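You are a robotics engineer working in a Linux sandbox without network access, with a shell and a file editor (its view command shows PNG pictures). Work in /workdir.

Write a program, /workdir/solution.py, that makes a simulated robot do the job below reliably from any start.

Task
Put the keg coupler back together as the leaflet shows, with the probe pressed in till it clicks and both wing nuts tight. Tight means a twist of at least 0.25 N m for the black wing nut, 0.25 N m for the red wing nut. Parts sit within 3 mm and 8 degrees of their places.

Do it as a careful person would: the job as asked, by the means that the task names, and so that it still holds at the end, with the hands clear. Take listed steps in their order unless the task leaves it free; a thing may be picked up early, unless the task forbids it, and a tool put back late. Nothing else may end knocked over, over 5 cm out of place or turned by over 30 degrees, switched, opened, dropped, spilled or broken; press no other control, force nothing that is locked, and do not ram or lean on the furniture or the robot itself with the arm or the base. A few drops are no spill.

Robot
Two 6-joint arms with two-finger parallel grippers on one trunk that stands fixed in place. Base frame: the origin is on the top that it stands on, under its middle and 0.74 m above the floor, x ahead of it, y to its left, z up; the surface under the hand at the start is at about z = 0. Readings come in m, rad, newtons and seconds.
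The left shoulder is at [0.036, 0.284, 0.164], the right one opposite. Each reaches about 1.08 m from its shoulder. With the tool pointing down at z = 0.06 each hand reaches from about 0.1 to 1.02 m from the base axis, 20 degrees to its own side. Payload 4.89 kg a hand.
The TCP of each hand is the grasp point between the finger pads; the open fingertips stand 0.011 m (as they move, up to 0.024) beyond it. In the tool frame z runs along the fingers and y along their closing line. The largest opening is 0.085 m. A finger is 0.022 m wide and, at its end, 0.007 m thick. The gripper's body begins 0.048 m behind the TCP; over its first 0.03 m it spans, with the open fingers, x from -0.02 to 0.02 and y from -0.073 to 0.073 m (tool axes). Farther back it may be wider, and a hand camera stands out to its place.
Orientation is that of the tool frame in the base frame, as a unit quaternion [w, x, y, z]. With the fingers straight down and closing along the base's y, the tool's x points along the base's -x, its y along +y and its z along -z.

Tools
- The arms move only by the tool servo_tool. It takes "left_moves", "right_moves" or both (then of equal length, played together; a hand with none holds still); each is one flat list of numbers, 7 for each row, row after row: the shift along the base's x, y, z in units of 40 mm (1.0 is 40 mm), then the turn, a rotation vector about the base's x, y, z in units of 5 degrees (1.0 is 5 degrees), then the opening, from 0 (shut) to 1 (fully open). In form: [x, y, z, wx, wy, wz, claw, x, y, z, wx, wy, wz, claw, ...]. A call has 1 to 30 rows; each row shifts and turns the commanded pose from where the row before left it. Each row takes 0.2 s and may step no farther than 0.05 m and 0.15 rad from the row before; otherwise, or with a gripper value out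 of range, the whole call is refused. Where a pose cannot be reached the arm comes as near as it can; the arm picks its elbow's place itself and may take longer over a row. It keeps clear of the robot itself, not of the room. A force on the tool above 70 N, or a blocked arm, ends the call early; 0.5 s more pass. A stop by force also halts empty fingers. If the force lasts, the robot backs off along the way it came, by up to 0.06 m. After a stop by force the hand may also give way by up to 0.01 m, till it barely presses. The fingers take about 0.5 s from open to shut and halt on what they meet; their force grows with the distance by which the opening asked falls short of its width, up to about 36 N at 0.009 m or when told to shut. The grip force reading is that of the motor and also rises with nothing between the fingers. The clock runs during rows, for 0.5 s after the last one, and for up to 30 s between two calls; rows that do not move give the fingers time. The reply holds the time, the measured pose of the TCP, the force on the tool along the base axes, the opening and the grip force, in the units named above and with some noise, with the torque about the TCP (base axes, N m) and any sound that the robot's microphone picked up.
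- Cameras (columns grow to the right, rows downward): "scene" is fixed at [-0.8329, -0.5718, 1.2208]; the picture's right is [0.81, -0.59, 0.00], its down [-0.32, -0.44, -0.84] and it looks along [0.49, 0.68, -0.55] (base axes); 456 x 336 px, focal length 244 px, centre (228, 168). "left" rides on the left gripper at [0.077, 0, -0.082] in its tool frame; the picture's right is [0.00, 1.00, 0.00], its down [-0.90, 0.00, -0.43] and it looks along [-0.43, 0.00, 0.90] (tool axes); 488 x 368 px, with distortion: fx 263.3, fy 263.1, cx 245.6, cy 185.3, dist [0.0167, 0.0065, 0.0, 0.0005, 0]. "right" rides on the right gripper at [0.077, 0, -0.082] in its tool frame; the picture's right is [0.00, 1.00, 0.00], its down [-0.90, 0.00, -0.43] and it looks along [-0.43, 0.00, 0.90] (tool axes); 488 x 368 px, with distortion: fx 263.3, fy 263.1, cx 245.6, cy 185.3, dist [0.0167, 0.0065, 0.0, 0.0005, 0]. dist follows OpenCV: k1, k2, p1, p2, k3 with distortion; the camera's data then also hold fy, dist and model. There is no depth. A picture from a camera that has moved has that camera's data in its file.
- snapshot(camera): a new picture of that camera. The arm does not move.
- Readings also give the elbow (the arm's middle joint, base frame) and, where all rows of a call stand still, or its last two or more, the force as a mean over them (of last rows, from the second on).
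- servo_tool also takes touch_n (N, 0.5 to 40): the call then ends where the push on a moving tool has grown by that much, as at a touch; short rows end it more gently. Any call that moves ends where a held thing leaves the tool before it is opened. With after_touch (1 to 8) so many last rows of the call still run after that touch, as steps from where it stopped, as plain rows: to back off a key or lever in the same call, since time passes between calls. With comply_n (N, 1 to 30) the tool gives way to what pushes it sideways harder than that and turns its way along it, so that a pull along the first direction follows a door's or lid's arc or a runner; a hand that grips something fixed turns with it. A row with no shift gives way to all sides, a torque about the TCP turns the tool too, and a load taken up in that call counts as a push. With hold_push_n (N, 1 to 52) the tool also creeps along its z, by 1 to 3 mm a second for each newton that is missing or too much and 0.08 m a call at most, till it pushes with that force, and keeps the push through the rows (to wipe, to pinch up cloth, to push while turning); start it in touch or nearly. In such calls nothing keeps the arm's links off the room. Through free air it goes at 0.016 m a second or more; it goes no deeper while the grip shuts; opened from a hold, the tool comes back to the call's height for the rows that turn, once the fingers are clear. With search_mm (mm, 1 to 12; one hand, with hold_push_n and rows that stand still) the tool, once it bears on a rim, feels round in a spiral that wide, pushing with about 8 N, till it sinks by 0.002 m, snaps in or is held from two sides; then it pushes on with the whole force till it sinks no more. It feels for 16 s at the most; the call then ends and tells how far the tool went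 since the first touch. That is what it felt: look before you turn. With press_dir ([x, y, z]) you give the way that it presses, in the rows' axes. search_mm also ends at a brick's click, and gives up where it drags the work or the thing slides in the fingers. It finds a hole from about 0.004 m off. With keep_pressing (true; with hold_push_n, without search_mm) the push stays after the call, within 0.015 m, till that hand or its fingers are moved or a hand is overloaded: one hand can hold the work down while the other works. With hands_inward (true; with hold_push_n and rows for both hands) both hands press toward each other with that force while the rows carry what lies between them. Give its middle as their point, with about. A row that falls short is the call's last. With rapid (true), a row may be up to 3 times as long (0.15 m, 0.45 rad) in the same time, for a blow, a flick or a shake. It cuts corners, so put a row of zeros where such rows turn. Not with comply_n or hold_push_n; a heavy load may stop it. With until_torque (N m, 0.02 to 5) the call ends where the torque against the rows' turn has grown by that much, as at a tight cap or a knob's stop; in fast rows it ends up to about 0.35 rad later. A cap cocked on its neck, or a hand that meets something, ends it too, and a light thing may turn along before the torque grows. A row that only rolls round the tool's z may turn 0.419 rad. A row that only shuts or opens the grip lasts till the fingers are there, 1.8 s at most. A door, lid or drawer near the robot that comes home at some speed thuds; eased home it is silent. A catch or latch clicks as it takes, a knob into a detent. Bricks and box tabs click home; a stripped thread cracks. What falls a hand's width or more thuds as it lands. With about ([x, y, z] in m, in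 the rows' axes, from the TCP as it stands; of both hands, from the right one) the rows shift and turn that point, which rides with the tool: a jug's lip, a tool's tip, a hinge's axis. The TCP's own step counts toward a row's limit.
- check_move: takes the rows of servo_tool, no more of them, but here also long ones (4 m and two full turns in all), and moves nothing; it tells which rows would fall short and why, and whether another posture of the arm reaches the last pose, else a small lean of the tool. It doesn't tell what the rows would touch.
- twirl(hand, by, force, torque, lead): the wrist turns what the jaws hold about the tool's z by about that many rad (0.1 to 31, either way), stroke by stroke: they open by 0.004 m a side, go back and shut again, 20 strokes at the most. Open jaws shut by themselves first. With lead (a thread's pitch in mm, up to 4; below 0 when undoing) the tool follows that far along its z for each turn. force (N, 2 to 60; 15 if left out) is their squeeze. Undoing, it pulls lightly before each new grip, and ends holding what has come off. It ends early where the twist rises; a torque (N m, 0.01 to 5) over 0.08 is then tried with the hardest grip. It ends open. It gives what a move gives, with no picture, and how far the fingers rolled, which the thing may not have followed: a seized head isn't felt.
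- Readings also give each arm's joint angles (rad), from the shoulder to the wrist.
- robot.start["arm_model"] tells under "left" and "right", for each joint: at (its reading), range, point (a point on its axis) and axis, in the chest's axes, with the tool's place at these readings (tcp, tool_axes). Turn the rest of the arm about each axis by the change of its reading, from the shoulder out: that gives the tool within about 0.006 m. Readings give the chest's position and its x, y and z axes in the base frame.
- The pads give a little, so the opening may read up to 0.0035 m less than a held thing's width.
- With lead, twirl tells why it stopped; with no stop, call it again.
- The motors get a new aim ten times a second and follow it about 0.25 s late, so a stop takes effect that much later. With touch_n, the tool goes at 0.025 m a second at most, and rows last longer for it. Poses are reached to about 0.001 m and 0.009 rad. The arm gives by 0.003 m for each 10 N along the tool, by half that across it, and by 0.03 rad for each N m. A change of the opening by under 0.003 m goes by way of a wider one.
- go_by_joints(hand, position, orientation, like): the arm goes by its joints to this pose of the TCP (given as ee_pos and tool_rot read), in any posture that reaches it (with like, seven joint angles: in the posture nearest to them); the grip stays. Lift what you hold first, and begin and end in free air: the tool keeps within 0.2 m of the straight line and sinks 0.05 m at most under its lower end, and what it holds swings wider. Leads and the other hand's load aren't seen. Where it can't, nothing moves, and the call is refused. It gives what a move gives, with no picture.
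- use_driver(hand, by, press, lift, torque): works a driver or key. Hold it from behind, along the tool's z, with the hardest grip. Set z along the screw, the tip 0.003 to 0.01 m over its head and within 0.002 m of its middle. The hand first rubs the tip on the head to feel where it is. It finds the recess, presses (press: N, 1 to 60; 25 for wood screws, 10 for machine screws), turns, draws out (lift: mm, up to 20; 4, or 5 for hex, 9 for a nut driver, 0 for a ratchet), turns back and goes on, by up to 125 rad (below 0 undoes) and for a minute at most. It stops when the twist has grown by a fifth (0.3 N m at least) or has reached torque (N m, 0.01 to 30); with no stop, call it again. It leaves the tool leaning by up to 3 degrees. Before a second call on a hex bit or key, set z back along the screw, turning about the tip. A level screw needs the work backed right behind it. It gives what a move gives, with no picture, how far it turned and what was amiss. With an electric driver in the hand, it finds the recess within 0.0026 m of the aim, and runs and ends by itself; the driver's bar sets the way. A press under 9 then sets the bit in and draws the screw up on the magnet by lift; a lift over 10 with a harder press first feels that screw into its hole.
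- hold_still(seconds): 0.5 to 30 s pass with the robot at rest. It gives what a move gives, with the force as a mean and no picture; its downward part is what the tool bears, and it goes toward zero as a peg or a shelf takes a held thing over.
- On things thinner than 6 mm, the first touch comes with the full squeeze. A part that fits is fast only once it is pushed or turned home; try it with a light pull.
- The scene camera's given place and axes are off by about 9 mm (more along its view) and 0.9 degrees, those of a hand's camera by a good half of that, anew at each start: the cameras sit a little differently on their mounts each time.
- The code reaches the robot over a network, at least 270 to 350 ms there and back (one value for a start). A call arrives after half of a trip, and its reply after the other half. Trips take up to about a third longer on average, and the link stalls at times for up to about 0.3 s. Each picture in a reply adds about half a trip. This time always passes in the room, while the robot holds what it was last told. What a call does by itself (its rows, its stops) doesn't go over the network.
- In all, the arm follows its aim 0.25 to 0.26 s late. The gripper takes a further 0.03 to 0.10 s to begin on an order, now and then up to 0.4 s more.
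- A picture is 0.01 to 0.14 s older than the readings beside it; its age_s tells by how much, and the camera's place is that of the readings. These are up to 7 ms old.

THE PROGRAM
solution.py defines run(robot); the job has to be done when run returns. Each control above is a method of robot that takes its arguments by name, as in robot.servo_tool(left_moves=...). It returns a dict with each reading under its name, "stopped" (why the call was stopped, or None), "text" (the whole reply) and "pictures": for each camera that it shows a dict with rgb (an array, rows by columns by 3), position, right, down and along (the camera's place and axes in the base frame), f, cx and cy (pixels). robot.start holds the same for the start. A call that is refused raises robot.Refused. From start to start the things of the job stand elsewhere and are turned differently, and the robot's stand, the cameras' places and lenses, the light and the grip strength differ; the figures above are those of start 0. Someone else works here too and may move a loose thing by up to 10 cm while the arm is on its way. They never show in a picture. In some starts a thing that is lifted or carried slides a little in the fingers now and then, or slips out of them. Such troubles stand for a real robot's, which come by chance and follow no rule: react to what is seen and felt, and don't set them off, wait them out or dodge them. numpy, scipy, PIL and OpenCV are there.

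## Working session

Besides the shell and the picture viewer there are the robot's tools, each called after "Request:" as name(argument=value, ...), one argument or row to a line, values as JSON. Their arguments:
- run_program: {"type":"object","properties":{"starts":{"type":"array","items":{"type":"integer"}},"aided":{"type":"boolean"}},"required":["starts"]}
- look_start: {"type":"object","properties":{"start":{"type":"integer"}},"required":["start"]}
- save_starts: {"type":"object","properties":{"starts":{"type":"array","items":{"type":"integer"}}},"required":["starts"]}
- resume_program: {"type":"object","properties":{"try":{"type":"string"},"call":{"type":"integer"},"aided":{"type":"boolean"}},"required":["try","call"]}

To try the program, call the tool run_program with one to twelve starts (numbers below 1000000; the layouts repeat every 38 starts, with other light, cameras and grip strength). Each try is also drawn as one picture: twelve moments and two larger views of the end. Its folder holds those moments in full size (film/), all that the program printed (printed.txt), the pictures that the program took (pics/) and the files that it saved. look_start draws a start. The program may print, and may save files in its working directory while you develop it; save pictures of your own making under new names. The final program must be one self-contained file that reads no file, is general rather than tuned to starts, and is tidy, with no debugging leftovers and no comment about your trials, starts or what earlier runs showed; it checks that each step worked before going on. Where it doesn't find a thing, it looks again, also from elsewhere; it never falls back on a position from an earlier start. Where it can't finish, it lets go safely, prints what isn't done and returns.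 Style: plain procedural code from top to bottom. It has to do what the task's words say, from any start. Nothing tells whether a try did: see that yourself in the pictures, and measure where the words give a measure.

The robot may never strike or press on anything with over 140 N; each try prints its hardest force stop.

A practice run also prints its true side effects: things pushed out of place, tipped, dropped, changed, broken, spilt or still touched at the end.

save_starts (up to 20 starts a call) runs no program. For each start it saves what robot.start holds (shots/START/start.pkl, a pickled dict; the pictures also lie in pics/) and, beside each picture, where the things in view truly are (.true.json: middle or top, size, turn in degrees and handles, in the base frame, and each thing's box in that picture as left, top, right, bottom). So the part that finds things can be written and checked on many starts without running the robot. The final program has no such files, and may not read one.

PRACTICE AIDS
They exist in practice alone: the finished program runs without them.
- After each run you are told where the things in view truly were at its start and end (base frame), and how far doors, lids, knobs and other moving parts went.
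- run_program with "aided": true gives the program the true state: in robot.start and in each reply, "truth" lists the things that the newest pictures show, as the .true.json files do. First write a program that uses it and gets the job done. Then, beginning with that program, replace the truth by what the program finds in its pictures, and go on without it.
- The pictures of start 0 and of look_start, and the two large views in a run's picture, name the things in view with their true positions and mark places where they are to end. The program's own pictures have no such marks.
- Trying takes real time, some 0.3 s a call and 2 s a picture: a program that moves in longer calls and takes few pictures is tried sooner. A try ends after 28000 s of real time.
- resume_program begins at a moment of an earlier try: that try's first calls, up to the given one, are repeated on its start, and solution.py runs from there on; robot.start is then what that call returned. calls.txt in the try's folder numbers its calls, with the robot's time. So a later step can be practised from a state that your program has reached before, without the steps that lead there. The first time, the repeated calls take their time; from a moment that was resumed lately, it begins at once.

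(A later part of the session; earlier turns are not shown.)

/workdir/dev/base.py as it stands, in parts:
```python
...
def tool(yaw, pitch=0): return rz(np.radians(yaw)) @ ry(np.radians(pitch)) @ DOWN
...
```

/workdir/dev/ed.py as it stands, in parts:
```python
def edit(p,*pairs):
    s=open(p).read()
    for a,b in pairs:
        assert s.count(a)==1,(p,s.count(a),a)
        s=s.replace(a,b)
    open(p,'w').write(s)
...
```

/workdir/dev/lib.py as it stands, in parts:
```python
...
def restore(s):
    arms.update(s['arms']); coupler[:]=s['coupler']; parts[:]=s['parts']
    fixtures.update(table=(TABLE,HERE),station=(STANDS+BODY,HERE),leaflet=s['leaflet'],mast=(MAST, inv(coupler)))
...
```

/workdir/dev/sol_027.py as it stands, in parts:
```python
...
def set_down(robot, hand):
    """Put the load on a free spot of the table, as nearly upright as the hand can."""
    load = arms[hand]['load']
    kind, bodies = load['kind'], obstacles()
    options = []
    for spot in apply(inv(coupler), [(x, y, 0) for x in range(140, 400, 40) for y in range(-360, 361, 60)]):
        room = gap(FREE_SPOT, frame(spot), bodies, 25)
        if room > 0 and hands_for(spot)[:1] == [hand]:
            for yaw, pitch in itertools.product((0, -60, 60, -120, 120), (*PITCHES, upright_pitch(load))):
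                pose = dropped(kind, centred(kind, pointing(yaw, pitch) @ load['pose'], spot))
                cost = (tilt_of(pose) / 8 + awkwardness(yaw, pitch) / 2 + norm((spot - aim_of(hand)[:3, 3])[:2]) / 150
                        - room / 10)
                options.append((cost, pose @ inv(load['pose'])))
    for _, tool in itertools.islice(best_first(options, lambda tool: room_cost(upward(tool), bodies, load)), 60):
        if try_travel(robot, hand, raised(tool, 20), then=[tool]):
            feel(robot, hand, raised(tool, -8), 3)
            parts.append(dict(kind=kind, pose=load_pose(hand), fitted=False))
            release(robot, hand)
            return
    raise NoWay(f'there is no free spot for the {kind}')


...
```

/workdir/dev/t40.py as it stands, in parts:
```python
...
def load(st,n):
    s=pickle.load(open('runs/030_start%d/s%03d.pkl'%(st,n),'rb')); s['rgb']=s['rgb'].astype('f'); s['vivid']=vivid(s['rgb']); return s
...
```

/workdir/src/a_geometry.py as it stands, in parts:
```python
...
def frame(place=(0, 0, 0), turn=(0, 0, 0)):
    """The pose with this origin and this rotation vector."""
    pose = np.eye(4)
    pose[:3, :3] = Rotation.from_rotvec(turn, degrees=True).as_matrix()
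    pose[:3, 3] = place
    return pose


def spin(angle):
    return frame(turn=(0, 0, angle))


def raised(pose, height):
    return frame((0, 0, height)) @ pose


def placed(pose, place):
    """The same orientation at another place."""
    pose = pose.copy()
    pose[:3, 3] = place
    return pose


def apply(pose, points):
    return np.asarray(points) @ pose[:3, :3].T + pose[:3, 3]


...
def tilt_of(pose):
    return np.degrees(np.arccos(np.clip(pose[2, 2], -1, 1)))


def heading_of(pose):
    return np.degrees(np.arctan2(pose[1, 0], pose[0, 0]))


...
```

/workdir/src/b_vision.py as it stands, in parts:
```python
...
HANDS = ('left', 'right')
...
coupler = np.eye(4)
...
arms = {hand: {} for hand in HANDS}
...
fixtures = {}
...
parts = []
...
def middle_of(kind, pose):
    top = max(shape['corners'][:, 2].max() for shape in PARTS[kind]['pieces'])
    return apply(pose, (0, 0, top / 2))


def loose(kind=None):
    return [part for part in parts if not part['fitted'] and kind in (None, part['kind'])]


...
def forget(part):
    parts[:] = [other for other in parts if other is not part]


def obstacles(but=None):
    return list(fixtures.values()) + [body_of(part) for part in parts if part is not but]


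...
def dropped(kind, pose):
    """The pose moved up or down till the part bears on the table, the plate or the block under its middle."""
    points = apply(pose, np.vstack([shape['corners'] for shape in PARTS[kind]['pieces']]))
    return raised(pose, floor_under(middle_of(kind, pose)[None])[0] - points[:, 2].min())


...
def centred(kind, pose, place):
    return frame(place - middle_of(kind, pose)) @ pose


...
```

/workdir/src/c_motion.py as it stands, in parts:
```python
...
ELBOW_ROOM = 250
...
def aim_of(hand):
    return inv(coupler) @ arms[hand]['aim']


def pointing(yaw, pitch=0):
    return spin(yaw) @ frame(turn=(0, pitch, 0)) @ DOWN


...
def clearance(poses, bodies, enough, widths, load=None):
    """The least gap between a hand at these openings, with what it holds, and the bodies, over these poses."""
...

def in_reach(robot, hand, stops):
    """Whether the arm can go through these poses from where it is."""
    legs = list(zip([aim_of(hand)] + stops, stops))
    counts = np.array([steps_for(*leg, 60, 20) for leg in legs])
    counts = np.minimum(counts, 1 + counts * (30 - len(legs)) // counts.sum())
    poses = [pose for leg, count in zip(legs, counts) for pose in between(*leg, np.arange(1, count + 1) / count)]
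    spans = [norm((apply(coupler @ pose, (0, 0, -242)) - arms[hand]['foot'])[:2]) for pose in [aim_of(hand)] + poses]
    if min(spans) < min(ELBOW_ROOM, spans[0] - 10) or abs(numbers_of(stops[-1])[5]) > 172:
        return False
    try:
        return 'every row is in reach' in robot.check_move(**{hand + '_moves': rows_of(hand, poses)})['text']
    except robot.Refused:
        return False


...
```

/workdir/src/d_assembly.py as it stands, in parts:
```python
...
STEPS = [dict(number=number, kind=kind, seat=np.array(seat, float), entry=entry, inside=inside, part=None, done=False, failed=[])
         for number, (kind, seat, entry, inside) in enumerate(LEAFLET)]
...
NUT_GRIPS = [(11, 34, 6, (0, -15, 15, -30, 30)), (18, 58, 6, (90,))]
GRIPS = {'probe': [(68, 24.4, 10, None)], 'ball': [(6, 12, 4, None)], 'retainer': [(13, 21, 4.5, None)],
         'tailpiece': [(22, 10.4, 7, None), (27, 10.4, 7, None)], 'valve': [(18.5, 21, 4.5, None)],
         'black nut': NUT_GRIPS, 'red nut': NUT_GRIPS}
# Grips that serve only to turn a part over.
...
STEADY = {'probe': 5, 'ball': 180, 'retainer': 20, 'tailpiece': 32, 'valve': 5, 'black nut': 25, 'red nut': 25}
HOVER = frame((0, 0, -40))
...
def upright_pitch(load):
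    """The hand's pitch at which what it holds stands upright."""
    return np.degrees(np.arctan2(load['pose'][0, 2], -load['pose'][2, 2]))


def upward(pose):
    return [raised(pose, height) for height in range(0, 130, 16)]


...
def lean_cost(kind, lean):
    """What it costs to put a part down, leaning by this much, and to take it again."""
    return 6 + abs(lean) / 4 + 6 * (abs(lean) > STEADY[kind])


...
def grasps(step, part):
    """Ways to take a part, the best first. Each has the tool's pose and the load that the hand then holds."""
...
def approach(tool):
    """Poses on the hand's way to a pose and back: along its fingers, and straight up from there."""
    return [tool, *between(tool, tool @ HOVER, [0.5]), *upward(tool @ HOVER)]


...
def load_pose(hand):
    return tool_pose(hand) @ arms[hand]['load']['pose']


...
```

```bash
cd /workdir && sed -n 380,730p src/d_assembly.py; cat dev/hook.py; cat dev/x1.py
```

```text
    bodies = obstacles()
    pitches = list(landings(load))[:5]
    options = []
    for spot in apply(inv(coupler), [(x, y, 0) for x in range(140, 430, 40) for y in range(-360, 361, 40)]):
        room = gap(FREE_SPOT, frame(spot), bodies, 40)
        if room > 0 and hands_for(spot)[:1] == [hand]:
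            far = norm((spot - aim_of(hand)[:3, 3])[:2])
            options += [(cost + awkwardness(yaw, 0) / 2 + far / 150 - room / 12, (spot, yaw, pitch))
                        for cost, pitch in pitches for yaw in (0, -45, 45, -90, 90)]

    def extra_cost(option):
        spot, yaw, pitch = option
        tool = standing(load, *option)
        cost = room_cost(upward(tool), bodies, load)
        if cost is not None and tilt_of(tool @ load['pose']) > STEADY[load['kind']]:
            again = placed(pointing(yaw, -np.sign(pitch) * 36), spot + (0, 0, 45))
            cost += 8 * (clearance(upward(again), bodies, 10, (45,)) < 10)
        return cost

    for _, option in itertools.islice(best_first(options, extra_cost), 80):
        tool = standing(load, *option)
        if try_travel(robot, hand, raised(tool, 20), then=[tool]):
            feel(robot, hand, raised(tool, -8), 3, step=1.5)
            parts.append(dict(kind=load['kind'], pose=load_pose(hand), fitted=False))
            release(robot, hand)
            return
    raise NoWay(f'there is no free spot for the {load["kind"]}')


def over_seat(hand, step, height):
    """The tool's pose that holds the load upright over its seat with its foot at this height."""
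    held = arms[hand]['load']['pose']
    heading = heading_of(aim_of(hand) @ held)
    if step['kind'] == 'probe':
        heading = 90 * np.sign(heading)
    return placed(spin(heading), (*step['seat'][:2], height)) @ inv(held)


def count_as_in(step, pose):
    step['part'] = dict(kind=step['kind'], pose=placed(pose, step['seat']), fitted=True)
    parts.append(step['part'])


def put_in(robot, hand, step):
    """Carry the load to its seat, lower it till it is in and let go."""
    load = arms[hand]['load']
    kind, high = step['kind'], step['entry'] + 22
    for _, tool in seatings(step, load, obstacles()):
        if try_travel(robot, hand, raised(tool, high - step['seat'][2]), then=[tool]):
            break
    else:
        raise NoWay(f'the {kind} has to be taken in another grip')
    regard_load(robot, hand)
    glide(robot, hand, over_seat(hand, step, step['entry'] + 6), pace=10)
    feel(robot, hand, over_seat(hand, step, step['seat'][2] - 3), 3, step=1.5)
    if holds(hand) and load_pose(hand)[2, 3] > step['inside']:
        servo(robot, hand, [aim_of(hand)], hold_push_n=6, search_mm=4, press_dir=[0, 0, -1])
    if not holds(hand):
        raise Mishap(f'the {kind} has slipped out')
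    if load_pose(hand)[2, 3] > step['inside']:
        glide(robot, hand, raised(aim_of(hand), high - load_pose(hand)[2, 3]), pace=10)
        raise Mishap(f'the {kind} does not go in')
    count_as_in(step, load_pose(hand))
    release(robot, hand)


# ---------------------------------------------------------------- checking a seat

def seen_on_seat(step, shots, above):
    """Whether the pictures show the part upright on its seat, or at most so far above it; its pose is fitted to them."""
    kind, part = step['kind'], step['part']
    bodies = screens(part)
    poses = [placed(spin(heading), step['seat'] + (0, 0, height)) for height in np.arange(-2, above + 3, 2)
             for heading in ([0] if kind in ROUND else range(0, 180, 5))]
    poses.sort(key=lambda pose: -agreement(PARTS[kind], pose, shots, bodies)[0, 0])
    spreads = 0.3, 0.3, 3, 3, 3, 0.01 if kind in ROUND else 10
    pose, score = max((settle(kind, pose, shots, bodies, spreads, (4, 3, 2, 1.5)) for pose in poses[:3]), key=lambda fit: fit[1])
    offset = pose[:3, 3] - step['seat']
    part['pose'] = placed(spin(heading_of(pose)), step['seat'] + (0, 0, np.clip(offset[2], 0, above)))
    return score > SEEN and norm(offset[:2]) < 2.5 and -3 < offset[2] < above and tilt_of(pose) < 7


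def take_back(step):
    forget(step['part'])
    step.update(part=None, done=False)


def check_seat(robot, step, shots=(), above=2.5):
    """Make sure that a part is on its seat, or at most so far above it; if not, it counts as loose again."""
    kind, expected = step['kind'], heading_of(step['part']['pose'])
    if shots and seen_on_seat(step, shots, above):
        if kind in ROUND or abs(askew(heading_of(step['part']['pose']) - expected)) < 15:
            return
    shots = look_round(robot, middle_of(kind, frame(step['seat'])), 160, but=step['part'])
    if seen_on_seat(step, shots, above):
        return
    take_back(step)
    perches = [placed(spin(heading) @ frame(turn=(0, tilt, 0)), step['seat'] + (0, 0, height))
               for height in np.arange(0, step['entry'] - step['seat'][2] + 4, 4)
               for tilt in (0, 12, 25) for heading in range(0, 360, 15)]
    perches.sort(key=lambda pose: -proof(kind, pose, shots, screens()))
    pose, score = max((settle(kind, pose, shots, screens(), (4, 4, 4, 10, 10, 10), (6, 4, 3, 2, 1.5)) for pose in perches[:10]),
                      key=lambda fit: fit[1])
    if score > SEEN:
        parts.append(dict(kind=kind, pose=pose, fitted=False))
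    raise Mishap(f'the {kind} is not on its seat')


def look_into_probe(robot):
    """The brightness across the probe's bore where the ball comes to lie, as logarithms."""
    hand = hands_for((0, 0, 0))[0]
    call_on(robot, hand)
    shot = look_at(robot, hand, (0, 0, PROBE_TOP), 0, STRAIGHT_DOWN, 130, but=STEPS[0]['part'])
    points = floor_grid((0, 0), (3.5, 3.5), 0.5).reshape(-1, 3) + (0, 0, 108)
    return np.log(sample(shot['rgb'].mean(2), project(shot, points)[None]) + 10)


def check_ball(robot, step):
    """Make sure that the probe's bore no longer looks as it did when empty."""
    if abs(look_into_probe(robot) - step['empty']).mean() < 0.4:
        take_back(step)
        raise Mishap('the ball is not in the probe')


# ---------------------------------------------------------------- pressing the probe home

PROBE_WIDTH = 24.4
COLLAR_TOP = 52.5


def press_probe(robot, hand, step):
    """Grip the probe with the fingertips on its collar, square the flats to the rails and press till it clicks."""
    def grip(yaw, foot):
        return placed(pointing(yaw), (0, 0, foot + COLLAR_TOP + fingertip(PROBE_WIDTH)))

    pose, home = step['part']['pose'], step['seat'][2]
    yaw = askew(heading_of(pose) - 90)
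    travel(robot, hand, grip(yaw, pose[2, 3] + 45), PROBE_WIDTH + 8)
    feel(robot, hand, grip(yaw, pose[2, 3] + 2), 5, step=4)
    if tool_pose(hand)[2, 3] > grip(0, pose[2, 3] + 8)[2, 3]:
        raise Mishap('the fingers met the probe')
    shut_on(robot, hand, PROBE_WIDTH)
    if abs(yaw) > 1:
        roll(robot, hand, -yaw, 4)
    clicked = 'snap' in feel(robot, hand, grip(0, home - 15), 34)['text']
    proud = tool_pose(hand)[2, 3] - grip(0, home)[2, 3]
    set_opening(robot, hand, PROBE_WIDTH + 6)
    glide(robot, hand, grip(0, home + 50), pace=20)
    if abs(proud) > (4 if clicked else 1):
        raise Mishap('the probe does not go home')
    step['part']['pose'] = placed(spin(90), step['seat'])


# ---------------------------------------------------------------- screwing a nut down

NUT_WIDTH = 34
NUT_OPENING = 41
# The twist in N m at which a nut is snug, and the push in N, at least 20 mm from its axis, that makes it tight.
SNUG, TIGHT = 0.18, 23


def nut_grip(step, yaw):
    return placed(pointing(yaw), (*step['seat'][:2], step['part']['pose'][2, 3] + 7 + fingertip(NUT_WIDTH)))


def plan_stroke(hand, step):
    """The yaws at which the longest free clockwise stroke begins and ends, with the fingers between the wings."""
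    bodies = obstacles(step['part'])
    yaws = np.arange(105, -166, -3) if hand == 'left' else np.arange(165, -106, -3)
    turns = [clearance([nut_grip(step, yaw)], bodies, 2, (NUT_WIDTH,)) >= 2 for yaw in yaws] + [False]
    opens = [clearance(upward(nut_grip(step, yaw))[:3], bodies, 1.5, (NUT_WIDTH, NUT_OPENING)) >= 1.5 for yaw in yaws]
    strokes = []
    for first, start in enumerate(yaws):
        off = askew(start - heading_of(step['part']['pose']))
        if abs(off) <= 41 and opens[first]:
            strokes += [((start - yaws[last]) * (1 - (off / 70) ** 2), start, yaws[last])
                        for last in range(first + 1, turns.index(False, first)) if opens[last]]
    if not strokes:
        raise NoWay(f'there is no room to turn the {step["kind"]}')
    return max(strokes)[1:]


def stroke(robot, hand, step):
    """Grip the nut, turn it as far as the hand can or till it is snug, and let go; gives whether it is snug."""
    start, end = plan_stroke(hand, step)
    if norm((aim_of(hand)[:3, 3] - step['seat'])[:2]) > 5 or arms[hand]['opening'] != NUT_OPENING:
        travel(robot, hand, raised(nut_grip(step, start), 45), NUT_OPENING)
    elif abs(turn := start - numbers_of(aim_of(hand))[5]) > 10:
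        roll(robot, hand, turn, 20)
    glide(robot, hand, raised(nut_grip(step, start), 22), pace=20)
    if feel(robot, hand, nut_grip(step, start), 8, step=5)['stopped']:
        raise Mishap(f'the fingers met the {step["kind"]}')
    set_opening(robot, hand, NUT_WIDTH - SQUEEZE)
    snug = bool(roll(robot, hand, end - start, 15, hold_push_n=5, until_torque=SNUG)['stopped'])
    end = numbers_of(aim_of(hand))[5]
    step['part']['pose'] = step['part']['pose'] @ spin(end - start)
    set_opening(robot, hand, NUT_OPENING)
    glide(robot, hand, raised(nut_grip(step, end), 26), pace=20)
    return snug


def wing_pushes(step):
    """Straight ways, as (start, end), along which the shut fingertips push a wing clockwise, the best first."""
    nut = step['part']['pose']
    bodies = obstacles(step['part'])
    options = []
    for wing, turn in itertools.product((0, 180), (0, 90, 180, 270)):
        along, across = (13, 11) if turn % 180 else (11, 13)
        start, end = (nut @ spin(wing) @ placed(pointing(turn), (20.5 + along, y, 8 + fingertip(0)))
                      for y in (across + 7, across - 12))
        options.append((awkwardness(numbers_of(start)[5], 0) + (0 if turn % 180 else 0.5), (start, end)))

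    def extra_cost(push):
        room = clearance([*upward(push[0]), *evenly(*push, 5, 5), *upward(push[1])], bodies, 8, (0,))
        return (8 - room) ** 2 / 8 if room > 2 else None

    return (push for _, push in best_first(options, extra_cost))


def tighten(robot, hand, step):
    """Push a wing with the shut fingertips; gives whether the nut withstands the whole push."""
    for start, end in wing_pushes(step):
        if try_travel(robot, hand, raised(start, 45), 0, then=[start, end]):
            if feel(robot, hand, start, 6, step=5)['stopped']:
                raise Mishap(f'the fingers met the {step["kind"]}')
            tight = 'as much as was asked' in str(feel(robot, hand, end, TIGHT, step=0.8)['stopped'])
            back = between(aim_of(hand), start, [0.6])[0]
            glide(robot, hand, back, raised(back, 45), pace=15)
            return tight
    raise NoWay(f'there is no room to push a wing of the {step["kind"]}')


def screw_down(robot, hand, step):
    """Turn the nut stroke by stroke till it is snug, then push it tight."""
    snug = False
    for _ in range(30):
        check_seat(robot, step, [take_picture(robot, hand)], 10)
        call_on(robot, hand)
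        if snug and tighten(robot, hand, step):
            return
        snug = False if snug else stroke(robot, hand, step)
    raise Mishap(f'the {step["kind"]} does not get tight')


# ---------------------------------------------------------------- the job

def clear_coupler(robot, step):
    """Take any other loose part off the coupler."""
    for part in loose():
        if perched(part) and part['kind'] != step['kind']:
            shots = look_round(robot, middle_of(part['kind'], part['pose']), 200, but=part)
            set_down(robot, pick_up(robot, next(other for other in STEPS if other['kind'] == part['kind']), part, shots))


def do_step(robot, step):
    """Do one step of the leaflet, or what is left of it, and check it."""
    kind = step['kind']
    clear_coupler(robot, step)
    if kind == 'ball' and 'empty' not in step:
        step['empty'] = look_into_probe(robot)
    if step['part']:
        hand = hands_for(step['seat'])[0]
        call_on(robot, hand)
        look_at(robot, hand, middle_of(kind, step['part']['pose']), 0, 0, 150, but=step['part'])
    else:
        part, shots = locate(robot, kind, step.get('last', step['seat']) * (1, 1, 0))
        step['last'] = part['pose'][:3, 3]
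        hand = pick_up(robot, step, part, shots)
        put_in(robot, hand, step)
    if kind == 'probe':
        check_seat(robot, step, [take_picture(robot, hand)], 34)
        call_on(robot, hand)
        press_probe(robot, hand, step)
    elif kind == 'ball':
        check_ball(robot, step)
    elif kind.endswith('nut'):
        screw_down(robot, hand, step)
        check_seat(robot, step)
    else:
        check_seat(robot, step, [take_picture(robot, hand)])
    step['done'] = True


def free_hand(robot, hand, step):
    """After a mishap: put down whatever is still held, or else open the fingers and draw back."""
    if holds(hand):
        set_down(robot, hand)
        return
    if arms[hand]['load']:
        step['last'] = load_pose(hand)[:3, 3]
        if not step['part'] and norm((step['last'] - step['seat'])[:2]) < 15 and step['last'][2] > step['seat'][2] - 9:
            count_as_in(step, load_pose(hand))
        arms[hand]['load'] = None
    widths = (round(arms[hand]['width']),)
    if clearance([tool_pose(hand)], obstacles(), HEADROOM, widths) < HEADROOM:
        set_opening(robot, hand, max(arms[hand]['width'] + 7, arms[hand]['opening']))
        glide(robot, hand, aim_of(hand) @ HOVER, pace=20)


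def let_go(robot, hand):
    """Lower the load where it is till it bears on something, and let go."""
    feel(robot, hand, raised(aim_of(hand), -load_pose(hand)[2, 3] - 20), 3, step=4)
    release(robot, hand)


def doubt_below(step):
    """After a mishap at an empty seat, have the loose-fitting part under that seat checked again."""
    below = STEPS[step['number'] - 1]
    if not step['part'] and below['kind'] in ROUND and not any(map(perched, loose())):
        below['done'] = False


def assemble(robot):
    """Work through the leaflet; a step that goes wrong is tried again from how things then are."""
    patience = 24
    while patience > 0 and (left := [step for step in STEPS if not step['done']]):
        try:
            do_step(robot, left[0])
        except Mishap as mishap:
            print(mishap)
            patience -= 10 if isinstance(mishap, Lost) else 1
            for hand in HANDS:
                with suppress(Mishap):
                    free_hand(robot, hand, left[0])
                with suppress(Mishap):
                    if arms[hand]['load']:
                        let_go(robot, hand)
            doubt_below(left[0])


def run(robot):
    note(robot.start)
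    for hand in HANDS:
        arms[hand].update(aim=arms[hand]['reading'], opening=OPEN, load=None,
                          foot=1000 * np.array(robot.start['arm_model'][hand]['point'][0]))
    for views in (FIRST_VIEWS, OTHER_VIEWS + FIRST_VIEWS):
        try:
            survey(get_bearings(robot, views), [])
        except Mishap as mishap:
            print(mishap)
        else:
            assemble(robot)
            break
    for hand in HANDS:
        with suppress(Mishap):
            travel(robot, hand, rest_pose(hand))
    left = [step['kind'] for step in STEPS if not step['done']]
    print('Not done: ' + ', '.join(left) if left else 'The coupler is back together.')


# ---- development hook
import pickle as _pk, time as _tm, inspect as _in, re as _re
np.set_printoptions(suppress=True, linewidth=200)
_NAMES = {'check ball': 'ball', 'ball retainer': 'retainer', 'brass tailpiece': 'tailpiece', 'gas check valve': 'valve', 'black wing nut': 'black nut', 'red wing nut': 'red nut', 'coupler probe': 'probe'}
_state = dict(n=0, t0=_tm.time(), clock=0, truth=None)
def _log(*a):
    with open('log.txt', 'a') as f: print('%4.0f' % _state['clock'], *a, file=f)
def _vs(kind, pose):
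    m = middle_of(kind, pose); c = [(apply(inv(coupler), np.array(t['centre']) * 1000), t) for t in _state['truth'] or [] if _NAMES.get(t['name']) == kind]
    o = 'mid %s T%.0f Y%.0f' % (m.round(1), tilt_of(pose), heading_of(pose))
    if c:
        p, t = min(c, key=lambda r: norm(r[0] - m)); o += ' err %s true T%d Y%d' % ((m - p).round(1), t['tilt'], t['yaw'])
    return o
_take = take_picture
def take_picture(robot, hand):
    class R:
        hold_still = staticmethod(robot.hold_still)
        def snapshot(self, camera):
            r = robot.snapshot(camera=camera); _state['truth'] = r.get('truth'); return r
    shot = _take(R(), hand)
    shot['n'] = _state['n']; shot['truth'] = _state.get('truth'); _state['n'] += 1
    shot['by'] = [f.function for f in _in.stack(0)[1:7]]
    _pk.dump(dict(shot, rgb=shot['rgb'].astype('u1'), vivid=None, arms=arms, coupler=coupler, parts=parts, leaflet=fixtures.get('leaflet')), open('s%03d.pkl' % shot['n'], 'wb'))
    return shot
_note = note
def note(reply):
    _note(reply)
    _state['clock'] = reply['clock']; _state['reply'] = reply
    if reply['clock'] > _CAP: raise _Cap()
class _Cap(Exception): pass
_CAP = 2300
def _wrap(name, after):
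    f = globals()[name]
    def g(*a, **k):
        try: r = f(*a, **k)
        except Mishap as e:
            if not getattr(e, 'seen', 0): e.seen = 1; _log('MISHAP in', name, ':', e, 's%d' % (_state['n'] - 1))
            raise
        m = after(r, *a, **k)
        if m: _log(name, m)
        return r
    globals()[name] = g
def _foot(hand):
    return ' foot %s' % (tool_pose(hand) @ arms[hand]['load']['pose'])[:3, 3].round(1) if arms[hand]['load'] else ' tcp %s' % tool_pose(hand)[:3, 3].round(1)
def _servo(r, robot, hand, poses, **o):
    heard = _re.findall(r'heard: [^\n]*', r['text'])
    if heard or 'search_mm' in o or ('touch_n' in o and (r['stopped'] or arms[hand]['load'])) or r['stopped']:
        return '%s %s%s F%s T%.2f w%.1f %s' % (list(o.values()), _re.sub(r'stopped in row \d+ \(\w+ hand\): |; the commanded pose.*|the force on the tool changed by as much as was', '', str(r['stopped']))[:150], _foot(hand), arms[hand]['force'].round(0), _state['reply'][hand + '_ft_torque'][2], arms[hand]['width'], heard)
_wrap('servo', _servo)
_wrap('get_bearings', lambda r, *a: '%s real %d' % (coupler[:2, 3].round(2), _tm.time() - _state['t0']))
_wrap('locate', lambda r, robot, kind, *a: '%s s%d %.2f %s known %d real %d' % (kind, _state['n'] - 1, _state['score'], _vs(kind, r[0]['pose']), len(parts), _tm.time() - _state['t0']))
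_wrap('reach_for', lambda r, robot, step, part: '%s yaw %.0f pitch %d open %d held %s' % (r[0], *r[1]['turn'], r[1]['load']['opening'], apply(r[1]['load']['pose'], (0, 0, r[1]['load']['height'])).round(1)))
_wrap('pick_up', lambda r, *a: 'w%.1f g%.0f held %s' % (arms[r]['width'], _state['reply'][r + '_grip_force'], arms[r]['load']['pose'][:3, 3].round(1)))
_settle = settle
def settle(*a, **k):
    r = _settle(*a, **k); _state['score'] = max(r[1], _state.get('score', 0) if _state.get('sn') == _state['n'] else 0); _state['sn'] = _state['n']; return r
_wrap('regard_load', lambda r, robot, hand: 's%d %.2f held %s yaw %.0f %s' % (_state['n'] - 1, _state['score'], arms[hand]['load']['pose'][:3, 3].round(1), numbers_of(tool_pose(hand))[5], _vs(arms[hand]['load']['kind'], tool_pose(hand) @ arms[hand]['load']['pose'])))
_wrap('seen_on_seat', lambda r, step, *a: 's%d %s %.2f foot %.1f %s' % (_state['n'] - 1, 'ok' if r else 'NOT', _state['score'], step['part']['pose'][2, 3], _vs(step['kind'], step['part']['pose'])))
_wrap('plan_stroke', lambda r, *a: _state.update(stroke=r))
_wrap('stroke', lambda r, robot, hand, nut: '%d..%d ended %.0f snug %d' % (*_state['stroke'], numbers_of(aim_of(hand))[5], r))
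_wrap('tighten', lambda r, robot, hand, nut: 'yaw %.0f tight %d' % (numbers_of(aim_of(hand))[5], r))
_wrap('nudge', lambda r, robot, part: _vs(part['kind'], part['pose']) + ' ' + str([numbers_of(aim_of(h)).round() for h in HANDS]))
_wrap('set_down', lambda r, *a: _vs(parts[-1]['kind'], parts[-1]['pose']))
for _n in ('put_in', 'press_probe', 'screw_down', 'do_step', 'check_seat', 'check_ball', 'free_hand', 'travel'): _wrap(_n, lambda *a, **k: None)
_run = run
def run(robot):
    try: _run(robot)
    except _Cap: print('CAP')
    except Exception:
        import traceback; _log(traceback.format_exc()); print('CRASH', traceback.format_exc()[-150:])
    _log('END real %d' % (_tm.time() - _state['t0']), [s['done'] for s in STEPS].count(True))

# ---- practice: lay parts into awkward rests first, and force one nudge
_CAP = 2900
def _tumble(robot, kind, pitch):
    global PITCHES
    step = next(s for s in STEPS if s['kind'] == kind)
    part, shots = locate(robot, kind, np.zeros(3))
    keep, PITCHES = PITCHES, (-28,)
    try: hand = pick_up(robot, step, part, shots)
    finally: PITCHES = keep
    side = 1 if hand == 'left' else -1
    for x, y, yaw in itertools.product((360, 330, 390), (200, 260, 150), (90, 70)):
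        goal = placed(pointing(side * yaw, pitch), apply(inv(coupler), (x, side * y, 105 if kind != 'probe' else 125)))
        low = raised(goal, -30 if kind != 'probe' else -50)
        if clearance([low, goal], obstacles(), 3, (40,), arms[hand]['load']) >= 3 and try_travel(robot, hand, raised(goal, 70), then=[low]):
            glide(robot, hand, low, pace=15); step['last'] = low[:3, 3]
            release(robot, hand); glide(robot, hand, raised(aim_of(hand), 70)); _log('TUMBLED', kind, low[:3, 3].round())
            return
    set_down(robot, hand)
_assemble = assemble
_grasps = grasps
def grasps(step, part):
    if step['number'] == 3 and not _state.get('nudged'): return iter(())
    return _grasps(step, part)
_nudge = nudge
def nudge(robot, part):
    _state['nudged'] = 1; _nudge(robot, part)
def assemble(robot):
    for kind, pitch in (('probe', 20), ('retainer', 95), ('valve', 95), ('red nut', 95)):
        try: _tumble(robot, kind, pitch)
        except Mishap as e:
            _log('tumble failed', kind, e)
            for hand in HANDS:
                with suppress(Mishap): free_hand(robot, hand, STEPS[0])
    _assemble(robot)
```

```bash
cd /workdir && cat runs/030_start15/log.txt | cut -c1-200 | head -60; cat dev/lib.py; cat dev/t35.py; cat dev/mkresume.py
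```

```text
  90 get_bearings [315.21 -59.62] real 94
 124 locate probe s15 0.81 mid [ -98.8 -258.5   40. ] T0 Y19 err [ 0.3 -0.1  0. ] true T0 Y17 known 8 real 162
 135 reach_for right yaw -75 pitch -28 open 36 held [ 3.5 -0.  14.1]
 148 pick_up w24.5 g26 held [35.8  0.  74. ]
 162 TUMBLED probe [  45. -200.   75.]
 177 locate retainer s18 0.75 mid [ -62.6 -162.     7.5] T0 Y0 err [ 0.6  0.4 -0.5] true T0 Y91 known 7 real 225
 198 reach_for right yaw -30 pitch -28 open 33 held [ 0.   0.  19.8]
 211 pick_up w20.0 g26 held [ 6.5 -0.  32.2]
 221 servo [3]  asked foot [ -96.6 -100.4    0. ] F[ 1. -0. -0.] T0.00 w20.0 []
 225 set_down mid [ -96.6 -100.4    7.5] T0 Y-17 err [-33.5  62.   -0.5] true T0 Y91
 240 locate valve s21 0.79 mid [-59.4 207.9  10.5] T0 Y0 err [-0.1  0.4 -0.5] true T0 Y99 known 7 real 306
 259 reach_for left yaw 0 pitch -28 open 33 held [ 0.   0.  19.8]
 272 pick_up w20.7 g26 held [ 8.6  0.  36.1]
 284 servo [3]  asked foot [-94.8 219.1   0.5] F[-1. -0.  1.] T0.01 w20.7 []
 287 set_down mid [-94.8 219.1  11. ] T0 Y43 err [-35.5  11.5   0. ] true T0 Y99
 305 locate red nut s24 0.75 mid [  62.8 -104.7   12. ] T0 Y171 err [0.  0.6 0. ] true T0 Y-8 known 7 real 393
 339 nudge mid [  22.9 -104.5   12. ] T0 Y171 err [-40.    0.9   0. ] true T0 Y-8 [array([ 85., 350., 370.,  -0.,  -0.,  -0.]), array([  73., -104.,   66.,    0.,   -0.,   -0.])]
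 339 MISHAP in reach_for : no hand could get at the red nut where it lay s24
 339 tumble failed red nut no hand could get at the red nut where it lay
1212 MISHAP in locate : the probe is nowhere to be seen s90
2055 MISHAP in locate : the probe is nowhere to be seen s156
2590 locate probe s200 0.47 mid [  91.7 -191.9   11.8] T88 Y35 err [ 0.8 -0.5 -1.2] true T86 Y-145 known 8 real 4315
2614 reach_for right yaw -55 pitch 0 open 36 held [-0.  -0.  14.1]
2627 pick_up w24.3 g26 held [68.9 -0.  14.5]
2627 MISHAP in put_in : the probe has to be taken in another grip s201
2642 servo [3]  asked foot [ 104.3 -235.2    4.4] F[-1. -1.  0.] T0.01 w24.3 []
2646 set_down mid [ 104.4 -219.8   41.3] T23 Y179 err [ 13.5 -28.4  28.3] true T86 Y-145
2777 locate probe s213 0.48 mid [ 104.7 -192.2   11.8] T88 Y180 err [-0.1  1.2 -1.2] true T86 Y0 known 8 real 4566
2777 nudge mid [ 104.7 -192.2   11.8] T88 Y180 err [-0.1  1.2 -1.2] true T86 Y0 [array([ 84., 350., 370.,  -0.,  -0.,  -0.]), array([ 103., -206.,  120.,   -0.,   -0.,   80.])]
2777 MISHAP in reach_for : no hand could get at the probe where it lay s213
2839 locate probe s217 0.48 mid [ 104.7 -192.6   12.6] T89 Y179 err [-0.1  0.7 -0.4] true T86 Y0 known 8 real 4696
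2874 nudge mid [  85.4 -227.4   12.6] T89 Y179 err [-19.4 -34.   -0.4] true T86 Y0 [array([ 84., 350., 370.,  -0.,  -0.,  -0.]), array([ 105., -172.,   67.,   -0.,  -15.,    0.])]
2874 MISHAP in reach_for : no hand could get at the probe where it lay s217
2891 locate probe s219 0.46 mid [  96.8 -203.5   11.6] T86 Y-175 err [-0.   0.9 -1.4] true T86 Y5 known 8 real 4766
2908 END real 4784 0
import pickle, glob, time, sys, json
import numpy as np
np.set_printoptions(suppress=True, linewidth=200)
for _f in sorted(glob.glob('src/[a-z]_*.py')): exec(open(_f).read())
NAMES = {'check ball': 'ball', 'ball retainer': 'retainer', 'brass tailpiece': 'tailpiece', 'gas check valve': 'valve', 'black wing nut': 'black nut', 'red wing nut': 'red nut', 'coupler probe': 'probe'}
def shots_of(d):
    S=[pickle.load(open(f,'rb')) for f in sorted(glob.glob(d+'/s???.pkl'))]
    for s in S: s['rgb']=s['rgb'].astype('f'); s['vivid']=vivid(s['rgb'])
    restore(S[-1]); return S
def restore(s):
    arms.update(s['arms']); coupler[:]=s['coupler']; parts[:]=s['parts']
    fixtures.update(table=(TABLE,HERE),station=(STANDS+BODY,HERE),leaflet=s['leaflet'],mast=(MAST, inv(coupler)))
def overlay(shot,items,centre=None,half=50,sc=3,text=''):
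    im=cv2.resize(shot['rgb'][:,:,::-1],None,fx=sc,fy=sc,interpolation=cv2.INTER_CUBIC).clip(0,255); im=(255*(im/255.)**.75).astype('u1')
    for model,pose in items:
        for u,v in (edge_points(model,pose,shot,[(STANDS+BODY,HERE)])[1]+.5)*sc-.5:
            if 0<=v<im.shape[0]-1 and 0<=u<im.shape[1]-1: im[int(round(v)),int(round(u))]=(0,255,255) if model is not PARTS['tailpiece'] and model is not PARTS['valve'] else (255,255,0)
    if centre is not None:
        u,v=np.clip(project(shot,centre)[0].round().astype(int),0,(487,367)); im=cv2.copyMakeBorder(im,*[half*sc]*4,0)[v*sc:(v+2*half)*sc,u*sc:(u+2*half)*sc]
    im=im[::-1,::-1].copy(); cv2.putText(im,text,(2,10),0,.35,(255,255,255)); return im
def sheet(ims,cols,out='v/a.png'):
    ims=list(ims)
    while len(ims)%cols: ims.append(0*ims[0])
    cv2.imwrite(out,np.vstack([np.hstack(ims[i:i+cols]) for i in range(0,len(ims),cols)]))

def truth_of(shots):
    T={}
    for s in shots:
        for t in s['truth'] or []:
            if t['name'] in NAMES:
                c=apply(inv(coupler),np.array(t['centre'])*1000); k=NAMES[t['name']]
                T[k,int(t['centre'][0]*1000)//9,int(t['centre'][1]*1000)//9]=(k,c,t['yaw'],t['tilt'])
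    return list(T.values())
def versus(kind,pose,T):
    m=middle_of(kind,pose); c=[t for t in T if t[0]==kind]
    if not c: return m*np.nan,0,0
    t=min(c,key=lambda t:norm(t[1]-m))
    return m-t[1],tilt_of(pose)-t[3],0 if kind in ROUND else (heading_of(pose)-t[2]+90)%180-90
ALL=['probe','ball','retainer','tailpiece','black nut','valve','tailpiece','red nut']
exec(open('dev/lib.py').read())
S=shots_of(sys.argv[1]); restore(S[20]); print(fixtures['leaflet'][1][:3,3],coupler[:2,3])
class R:
    class Refused(Exception): pass
    def check_move(self,**k): return dict(text='every row is in reach')
def glide(robot,hand,*stops,pace=0): arms[hand]['aim']=arms[hand]['reading']=coupler@stops[-1]
def set_opening(robot,hand,o): arms[hand].update(opening=o,width=o)
def feel(robot,hand,goal,*a,**k): glide(robot,hand,raised(goal,8))
robot=R()
def falls(kind,t):
    if kind=='retainer': return 0 if t<27 else 71 if t<110 else 180
    if kind=='valve': return 0 if t<9 else 68 if t<110 else 180
    if kind=='tailpiece': return 0 if t<8 else 26 if t<38 else 101
    return 0 if t<9 else 90
for kind,si,tilt in (('retainer',2,71),('tailpiece',3,101),('tailpiece',6,101),('valve',5,68),('retainer',2,180),('valve',5,180),('probe',0,90)):
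  for head in (0,100,200):
    parts[:]=[dict(kind=s['kind'],pose=placed(spin(90 if s['kind']=='probe' else 0),s['seat']),fitted=True) for s in STEPS[:si]]
    pose=dropped(kind,centred(kind,spin(head)@frame(turn=(0,tilt,0))@spin(90 if kind=='probe' else 0),np.array((80,-160,0.))))
    part=dict(kind=kind,pose=pose,fitted=False); parts.append(part); t=time.time(); step=STEPS[si]; out=[]
    for h in HANDS: arms[h].update(load=None); glide(robot,h,rest_pose(h))
    try:
      for k in range(6):
        hand,g=reach_for(robot,step,part); L=g['load']; arms[hand].update(load=L,width=L['width']); forget(part)
        out.append('%s(%d,%d)'%(hand[0],*g['turn']))
        c,tool=next(seatings(step,L,obstacles()),(None,HERE))
        if c is not None: out.append('SEAT %d'%upright_pitch(L)); break
        set_down(robot,hand); part=parts[-1]; p=level(kind,part['pose']); out.append('down %s T%d'%(p[:2,3].round(),tilt_of(p)))
        hd=np.degrees(np.arctan2(p[1,2],p[0,2])); part['pose']=dropped(kind,centred(kind,spin(hd)@frame(turn=(0,falls(kind,tilt_of(p)),0))@spin(90 if kind=='probe' else 0),middle_of(kind,p)))
    except Mishap as e: out.append(str(e))
    print(kind,tilt,head,'%ds'%(time.time()-t),*out)
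# usage: mkresume.py run shotnumber body.py : solution.py = src + hook + saved state + body (defines go(robot))
import sys,pickle,base64,glob,zlib
s=pickle.load(open('runs/%s/s%03d.pkl'%(sys.argv[1],int(sys.argv[2])),'rb'))
st={k:s[k] for k in ('arms','coupler','parts','leaflet')}
out=''.join(open(f).read() for f in sorted(glob.glob('src/[a-z]_*.py')))+open('dev/hook.py').read()
out+='''
import base64 as _b, zlib as _z
def _restore(robot):
    s = _pk.loads(_z.decompress(_b.b64decode(%r)))
    arms.update(s['arms']); coupler[:] = s['coupler']; parts[:] = s['parts']
    fixtures.update(table=(TABLE, HERE), station=(STANDS + BODY, HERE), leaflet=s['leaflet'], mast=(MAST, inv(coupler)))
    for step, part in zip(STEPS, [p for p in parts if p['fitted']]): step.update(part=part, done=True)
    global _CAP
    _CAP += robot.start['clock']
    note(robot.start)
    for hand in HANDS: arms[hand].update(aim=arms[hand]['reading'], foot=np.array((60, 420 if hand == 'left' else -420, 0.)))
'''%base64.b64encode(zlib.compress(pickle.dumps(st)))
out+=open(sys.argv[3]).read()+'''
def _run(robot):
    _restore(robot); go(robot)
'''
open('solution.py','w').write(out)
```

```bash
cd /workdir && cat > dev/t50.py <<'E'
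exec(open('dev/lib.py').read())
s=pickle.load(open('runs/030_start15/s214.pkl','rb')); restore(s)
print(coupler[:2,3], fixtures['leaflet'][1][:3,3], heading_of(fixtures['leaflet'][1]))
for p in parts: print(p['kind'], middle_of(p['kind'],p['pose']).round(), round(tilt_of(p['pose'])), round(heading_of(p['pose'])))
for h in HANDS: print(arms[h]['foot'])
part=loose('probe')[0] if loose('probe') else None
pose=dropped('probe',centred('probe',spin(180)@frame(turn=(0,86,0))@spin(90),np.array((104.7,-192,0))))
if part: forget(part)
part=dict(kind='probe',pose=pose,fitted=False); parts.append(part)
t=time.time(); seen=set()
for g in grasps(STEPS[0],part):
    if g['turn'] not in seen:
        seen.add(g['turn']); tool=g['tool']
        print(np.round(g['turn']), tool[:3,3].round(), round(upright_pitch(g['load'])), 'span', norm((apply(coupler @ tool, (0, 0, -242)) - arms['right']['foot'])[:2]).round(), clearance([raised(tool@HOVER,150)],obstacles(),50,(36,)), '%.1f'%(time.time()-t))
print(time.time()-t)
E
python dev/t50.py
```

```text
[315.21338976 -59.61919414] [166.74789739 -23.77259083   0.        ] -4.0
ball [  86. -160.    6.] 0 0
tailpiece [-120. -183.   18.] 0 7
black nut [-176.  -66.   12.] 0 124
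tailpiece [-27. 290.  18.] 0 -5
retainer [ -97. -100.    8.] 0 -14
valve [-95. 219.  11.] 0 40
red nut [-23. -99.  12.] 0 170
probe [ 105. -192.   12.] 88 180
[ 60. 420.   0.]
[  60. -420.    0.]
[  0. -36.] [  67. -192.   28.] 50 span 247.0 50 0.1
[-180.   35.] [  68. -192.   28.] -51 span 249.0 50 0.4
[-180.   45.] [  65. -192.   26.] -41 span 225.0 50 0.4
[-180.   52.] [  64. -192.   25.] -34 span 212.0 50 0.5
[  0. -28.] [  69. -192.   29.] 58 span 270.0 50 1.1
[  0. -15.] [  73. -192.   28.] 71 span 314.0 50 1.2
[-180.   25.] [  70. -192.   29.] -61 span 279.0 50 1.9
[-180.   15.] [  73. -192.   28.] -71 span 314.0 50 2.2
[0. 0.] [  77. -192.   31.] 86 span 372.0 50 2.3
[-180.    0.] [  77. -192.   31.] -86 span 372.0 50 2.6
[ 0. 15.] [  74. -192.   30.] 101 span 426.0 50 2.8
3.0787439346313477
```

```bash
cd /workdir && cat dev/ed.py && cp -r src dev/src_030 && cat > /tmp/e.py <<'E'
exec(open('dev/ed.py').read())
edit(C,('''def in_reach(robot, hand, stops):''','''def wrist_span(hand, pose):
    """How far the wrist is from the arm's foot at this pose of the tool, as seen from above."""
    return norm((apply(coupler @ pose, (0, 0, -242)) - arms[hand]['foot'])[:2])


def in_reach(robot, hand, stops):'''),
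('''    spans = [norm((apply(coupler @ pose, (0, 0, -242)) - arms[hand]['foot'])[:2]) for pose in [aim_of(hand)] + poses]
''','''    spans = [wrist_span(hand, pose) for pose in [aim_of(hand)] + poses]
'''))
edit(D,('''    """What it costs to put a part down, leaning by this much, and to take it again."""
    return 6 + abs(lean) / 4 + 6 * (abs(lean) > STEADY[kind])
''','''    """What it costs to put a part down at this lean and to take it again; one that would fall over is best laid flat."""
    return 6 + abs(lean) / 4 if abs(lean) <= STEADY[kind] else 24 + abs(abs(lean) - 80) / 4
'''),
('''        if cost is not None and tilt_of(tool @ load['pose']) > STEADY[load['kind']]:
            again = placed(pointing(yaw, -np.sign(pitch) * 36), spot + (0, 0, 45))
            cost += 8 * (clearance(upward(again), bodies, 10, (45,)) < 10)
''','''        if cost is not None and tilt_of(tool @ load['pose']) > STEADY[kind]:
            again = placed(pointing(yaw, -36 * np.sign(upright_pitch(load))), apply(tool @ load['pose'], (0, 0, GRIPS[kind][0][0])))
            cost += 8 * (clearance(approach(raised(again, 30)), bodies, 10, (45,)) < 10 or wrist_span(hand, again) < ELBOW_ROOM + 20)
'''),
('''    load = arms[hand]['load']
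    bodies = obstacles()
    pitches =''','''    load = arms[hand]['load']
    kind, bodies = load['kind'], obstacles()
    pitches ='''),
("parts.append(dict(kind=load['kind'], pose=load_pose(hand), fitted=False))","parts.append(dict(kind=kind, pose=load_pose(hand), fitted=False))"),
('''there is no free spot for the {load["kind"]}''','there is no free spot for the {kind}'),
)
E
python /tmp/e.py; grep -n "STEM_GRIPS" src/*.py
```

```text
def edit(p,*pairs):
    s=open(p).read()
    for a,b in pairs:
        assert s.count(a)==1,(p,s.count(a),a)
        s=s.replace(a,b)
    open(p,'w').write(s)
def between(p,a,b,new):
    s=open(p).read(); i=s.index(a); j=s.index(b,i) if b else len(s)
    open(p,'w').write(s[:i]+new+s[j:])
A,B,C,D,H='src/a_geometry.py','src/b_vision.py','src/c_motion.py','src/d_assembly.py','dev/hook.py'
src/d_assembly.py:109:STEM_GRIPS = {'probe': [(30, 20, 7, None)], 'retainer': [(3.5, 13.4, 4, None)], 'valve': [(6, 9.8, 4, None)]}
src/d_assembly.py:196:    for height, width, reach, turns in GRIPS[kind] + (STEM_GRIPS.get(kind, []) if tilt_of(pose) > 120 else []):
```

```bash
cd /workdir && cat > /tmp/e.py <<'E'
exec(open('dev/ed.py').read())
edit(D,("STEM_GRIPS = {'probe': [(30, 20, 7, None)], 'retainer'","STEM_GRIPS = {'retainer'"),
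("GRIPS = {'probe': [(68, 24.4, 10, None)], 'ball': [(6, 12, 4, None)], 'retainer': [(13, 21, 4.5, None)],\n         'tailpiece': [(22, 10.4, 7, None), (27, 10.4, 7, None)], 'valve': [(18.5, 21, 4.5, None)],\n         'black nut': NUT_GRIPS, 'red nut': NUT_GRIPS}",
"""GRIPS = {'probe': [(68, 24.4, 10, None), (28, 20, 7, None)],
         'ball': [(6, 12, 4, None)],
         'retainer': [(13, 21, 4.5, None)],
         'tailpiece': [(22, 10.4, 7, None), (27, 10.4, 7, None)],
         'valve': [(18.5, 21, 4.5, None)],
         'black nut': NUT_GRIPS,
         'red nut': NUT_GRIPS}"""))
edit('dev/t35.py',("    return 0 if t<9 else 90","    return 0 if t<9 else 86"),("('probe',0,90))","('probe',0,86),('probe',0,180))"),("for head in (0,100,200):","for head in (0,70,100,180,250):"))
E
python /tmp/e.py; time python dev/t35.py runs/028_start6
```

```text
[151.79290824 103.89378135   0.        ] [265.16355658  40.21467622]
retainer 71 0 2s r(0,15) down [  73. -200.] T11 r(0,0) SEAT 0
retainer 71 70 0s r(70,15) SEAT -56
retainer 71 100 0s r(-80,-15) SEAT 56
retainer 71 180 0s r(0,-15) SEAT 55
retainer 71 250 1s r(70,-15) SEAT 55
tailpiece 101 0 1s r(0,15) down [  62. -147.] T79 r(-45,52) SEAT -49
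tailpiece 101 70 1s r(-110,-15) down [  79. -165.] T20 r(-45,-15) SEAT 10
tailpiece 101 100 0s r(-80,-36) SEAT 64
tailpiece 101 180 0s r(0,-36) SEAT 65
tailpiece 101 250 0s r(70,-36) SEAT 65
tailpiece 101 0 1s r(0,15) down [  62. -147.] T79 r(-45,52) SEAT -49
tailpiece 101 70 1s r(-110,-15) down [  79. -165.] T20 r(-45,-15) SEAT 10
tailpiece 101 100 1s r(-80,-15) down [  79. -165.] T19 r(-45,-15) SEAT 10
tailpiece 101 180 0s r(0,-36) SEAT 65
tailpiece 101 250 0s r(70,-36) SEAT 65
valve 68 0 2s r(0,0) down [  68. -153.] T68 r(-45,35) SEAT -33
valve 68 70 0s r(70,15) SEAT -53
valve 68 100 0s r(100,25) SEAT -43
valve 68 180 0s r(0,-28) SEAT 40
valve 68 250 0s r(70,-28) SEAT 40
retainer 180 0 14s r(0,-15) down [ 122. -200.] T99 r(0,-15) SEAT 55
retainer 180 70 19s r(0,-15) down [ 122. -200.] T99 r(0,-15) SEAT 55
retainer 180 100 16s r(0,-15) down [ 122. -200.] T99 r(0,-15) SEAT 55
retainer 180 180 13s r(0,-15) down [ 122. -200.] T99 r(0,-15) SEAT 55
retainer 180 250 13s r(0,-15) down [ 122. -200.] T99 r(0,-15) SEAT 55
valve 180 0 12s r(0,-28) down [ 125. -200.] T86 r(0,-28) SEAT 40
valve 180 70 15s r(0,-28) down [ 125. -200.] T86 r(0,-28) SEAT 40
valve 180 100 16s r(0,-28) down [ 125. -200.] T86 r(0,-28) SEAT 40
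valve 180 180 16s r(0,-28) down [ 125. -200.] T86 r(0,-28) SEAT 40
valve 180 250 13s r(0,-28) down [ 125. -200.] T86 r(0,-28) SEAT 40
probe 86 0 0s r(0,-36) down [  75. -121.] T82 r(-89,52) SEAT -34
probe 86 70 0s r(-110,-28) down [  75. -160.] T0 r(-45,0) SEAT 0
probe 86 100 0s r(-80,-15) down [  75. -124.] T4 r(45,0) SEAT 0
probe 86 180 0s r(0,-15) down [  77. -163.] T4 r(-30,0) SEAT 0
probe 86 250 1s r(70,-15) down [  77. -203.] T5 r(-15,0) SEAT 0
probe 180 0 5s r(30,-36) down [ 155. -200.] T84 r(0,-15) down [  77. -203.] T4 r(-15,0) SEAT 0
probe 180 70 6s r(0,-36) down [ 155. -200.] T84 r(0,-15) down [  77. -203.] T4 r(-30,0) SEAT 0
probe 180 100 6s r(0,-36) down [ 155. -200.] T84 r(0,-15) down [  77. -203.] T4 r(-30,0) SEAT 0
probe 180 180 6s r(-30,-36) down [ 155. -200.] T84 r(0,-15) down [  77. -203.] T4 r(-15,0) SEAT 0
probe 180 250 7s r(0,-36) down [ 155. -200.] T84 r(0,-15) down [  77. -203.] T4 r(-15,0) SEAT 0
real	3m26.134s
user	3m25.663s
sys	0m0.346s
```

```bash
cd /workdir && cat > /tmp/e.py <<'E'
exec(open('dev/ed.py').read())
edit(D,('''    """What it costs to put a part down at this lean and to take it again; one that would fall over is best laid flat."""
    return 6 + abs(lean) / 4 if abs(lean) <= STEADY[kind] else 24 + abs(abs(lean) - 80) / 4
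''','''    """What it costs to put a part down, leaning by this much, and to take it again."""
    if abs(lean) <= STEADY[kind]:
        return 6 + 6 * abs(lean) / STEADY[kind]
    return 24 + max(0, abs(lean) - 85) / 4
'''))
edit('dev/t35.py',("for head in (0,70,100,180,250):","for head in ((0,70,100,180,250) if tilt<180 else (0,)):"))
E
python /tmp/e.py; time python dev/t35.py runs/028_start6
```

```text
[151.79290824 103.89378135   0.        ] [265.16355658  40.21467622]
retainer 71 0 2s r(0,15) down [  73. -200.] T11 r(0,0) SEAT 0
retainer 71 70 0s r(70,15) SEAT -56
retainer 71 100 0s r(-80,-15) SEAT 56
retainer 71 180 0s r(0,-15) SEAT 55
retainer 71 250 1s r(70,-15) SEAT 55
tailpiece 101 0 1s r(0,0) down [  62. -187.] T81 r(-45,52) SEAT -49
tailpiece 101 70 1s r(-110,-15) down [  79. -165.] T20 r(-45,-15) SEAT 10
tailpiece 101 100 0s r(-80,-36) SEAT 64
tailpiece 101 180 0s r(0,-36) SEAT 65
tailpiece 101 250 0s r(70,-36) SEAT 65
tailpiece 101 0 1s r(0,0) down [  62. -187.] T81 r(-45,52) SEAT -49
tailpiece 101 70 1s r(-110,-15) down [  79. -165.] T20 r(-45,-15) SEAT 10
tailpiece 101 100 1s r(-80,-15) down [  79. -165.] T19 r(-45,-15) SEAT 10
tailpiece 101 180 0s r(0,-36) SEAT 65
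tailpiece 101 250 0s r(70,-36) SEAT 65
valve 68 0 3s r(0,0) down [  68. -153.] T68 r(-45,35) SEAT -33
valve 68 70 0s r(70,15) SEAT -53
valve 68 100 0s r(100,25) SEAT -43
valve 68 180 0s r(0,-28) SEAT 40
valve 68 250 0s r(70,-28) SEAT 40
retainer 180 0 13s r(0,-15) down [ 122. -200.] T99 r(0,-15) SEAT 55
valve 180 0 14s r(0,-28) down [ 125. -200.] T86 r(0,-28) SEAT 40
probe 86 0 1s r(0,0) down [  47. -132.] T79 r(-45,52) SEAT -34
probe 86 70 0s r(-110,-28) down [  75. -160.] T0 r(-45,0) SEAT 0
probe 86 100 0s r(-80,-28) down [  75. -160.] T0 r(45,0) SEAT 0
probe 86 180 0s r(0,-28) down [  75. -160.] T0 r(30,0) SEAT 0
probe 86 250 1s r(70,-28) down [  75. -200.] T0 r(0,0) SEAT 0
probe 180 0 5s r(30,-36) down [ 155. -200.] T84 r(0,-28) down [  75. -200.] T0 r(15,0) SEAT 0
real	0m57.436s
user	0m57.101s
sys	0m0.256s
```

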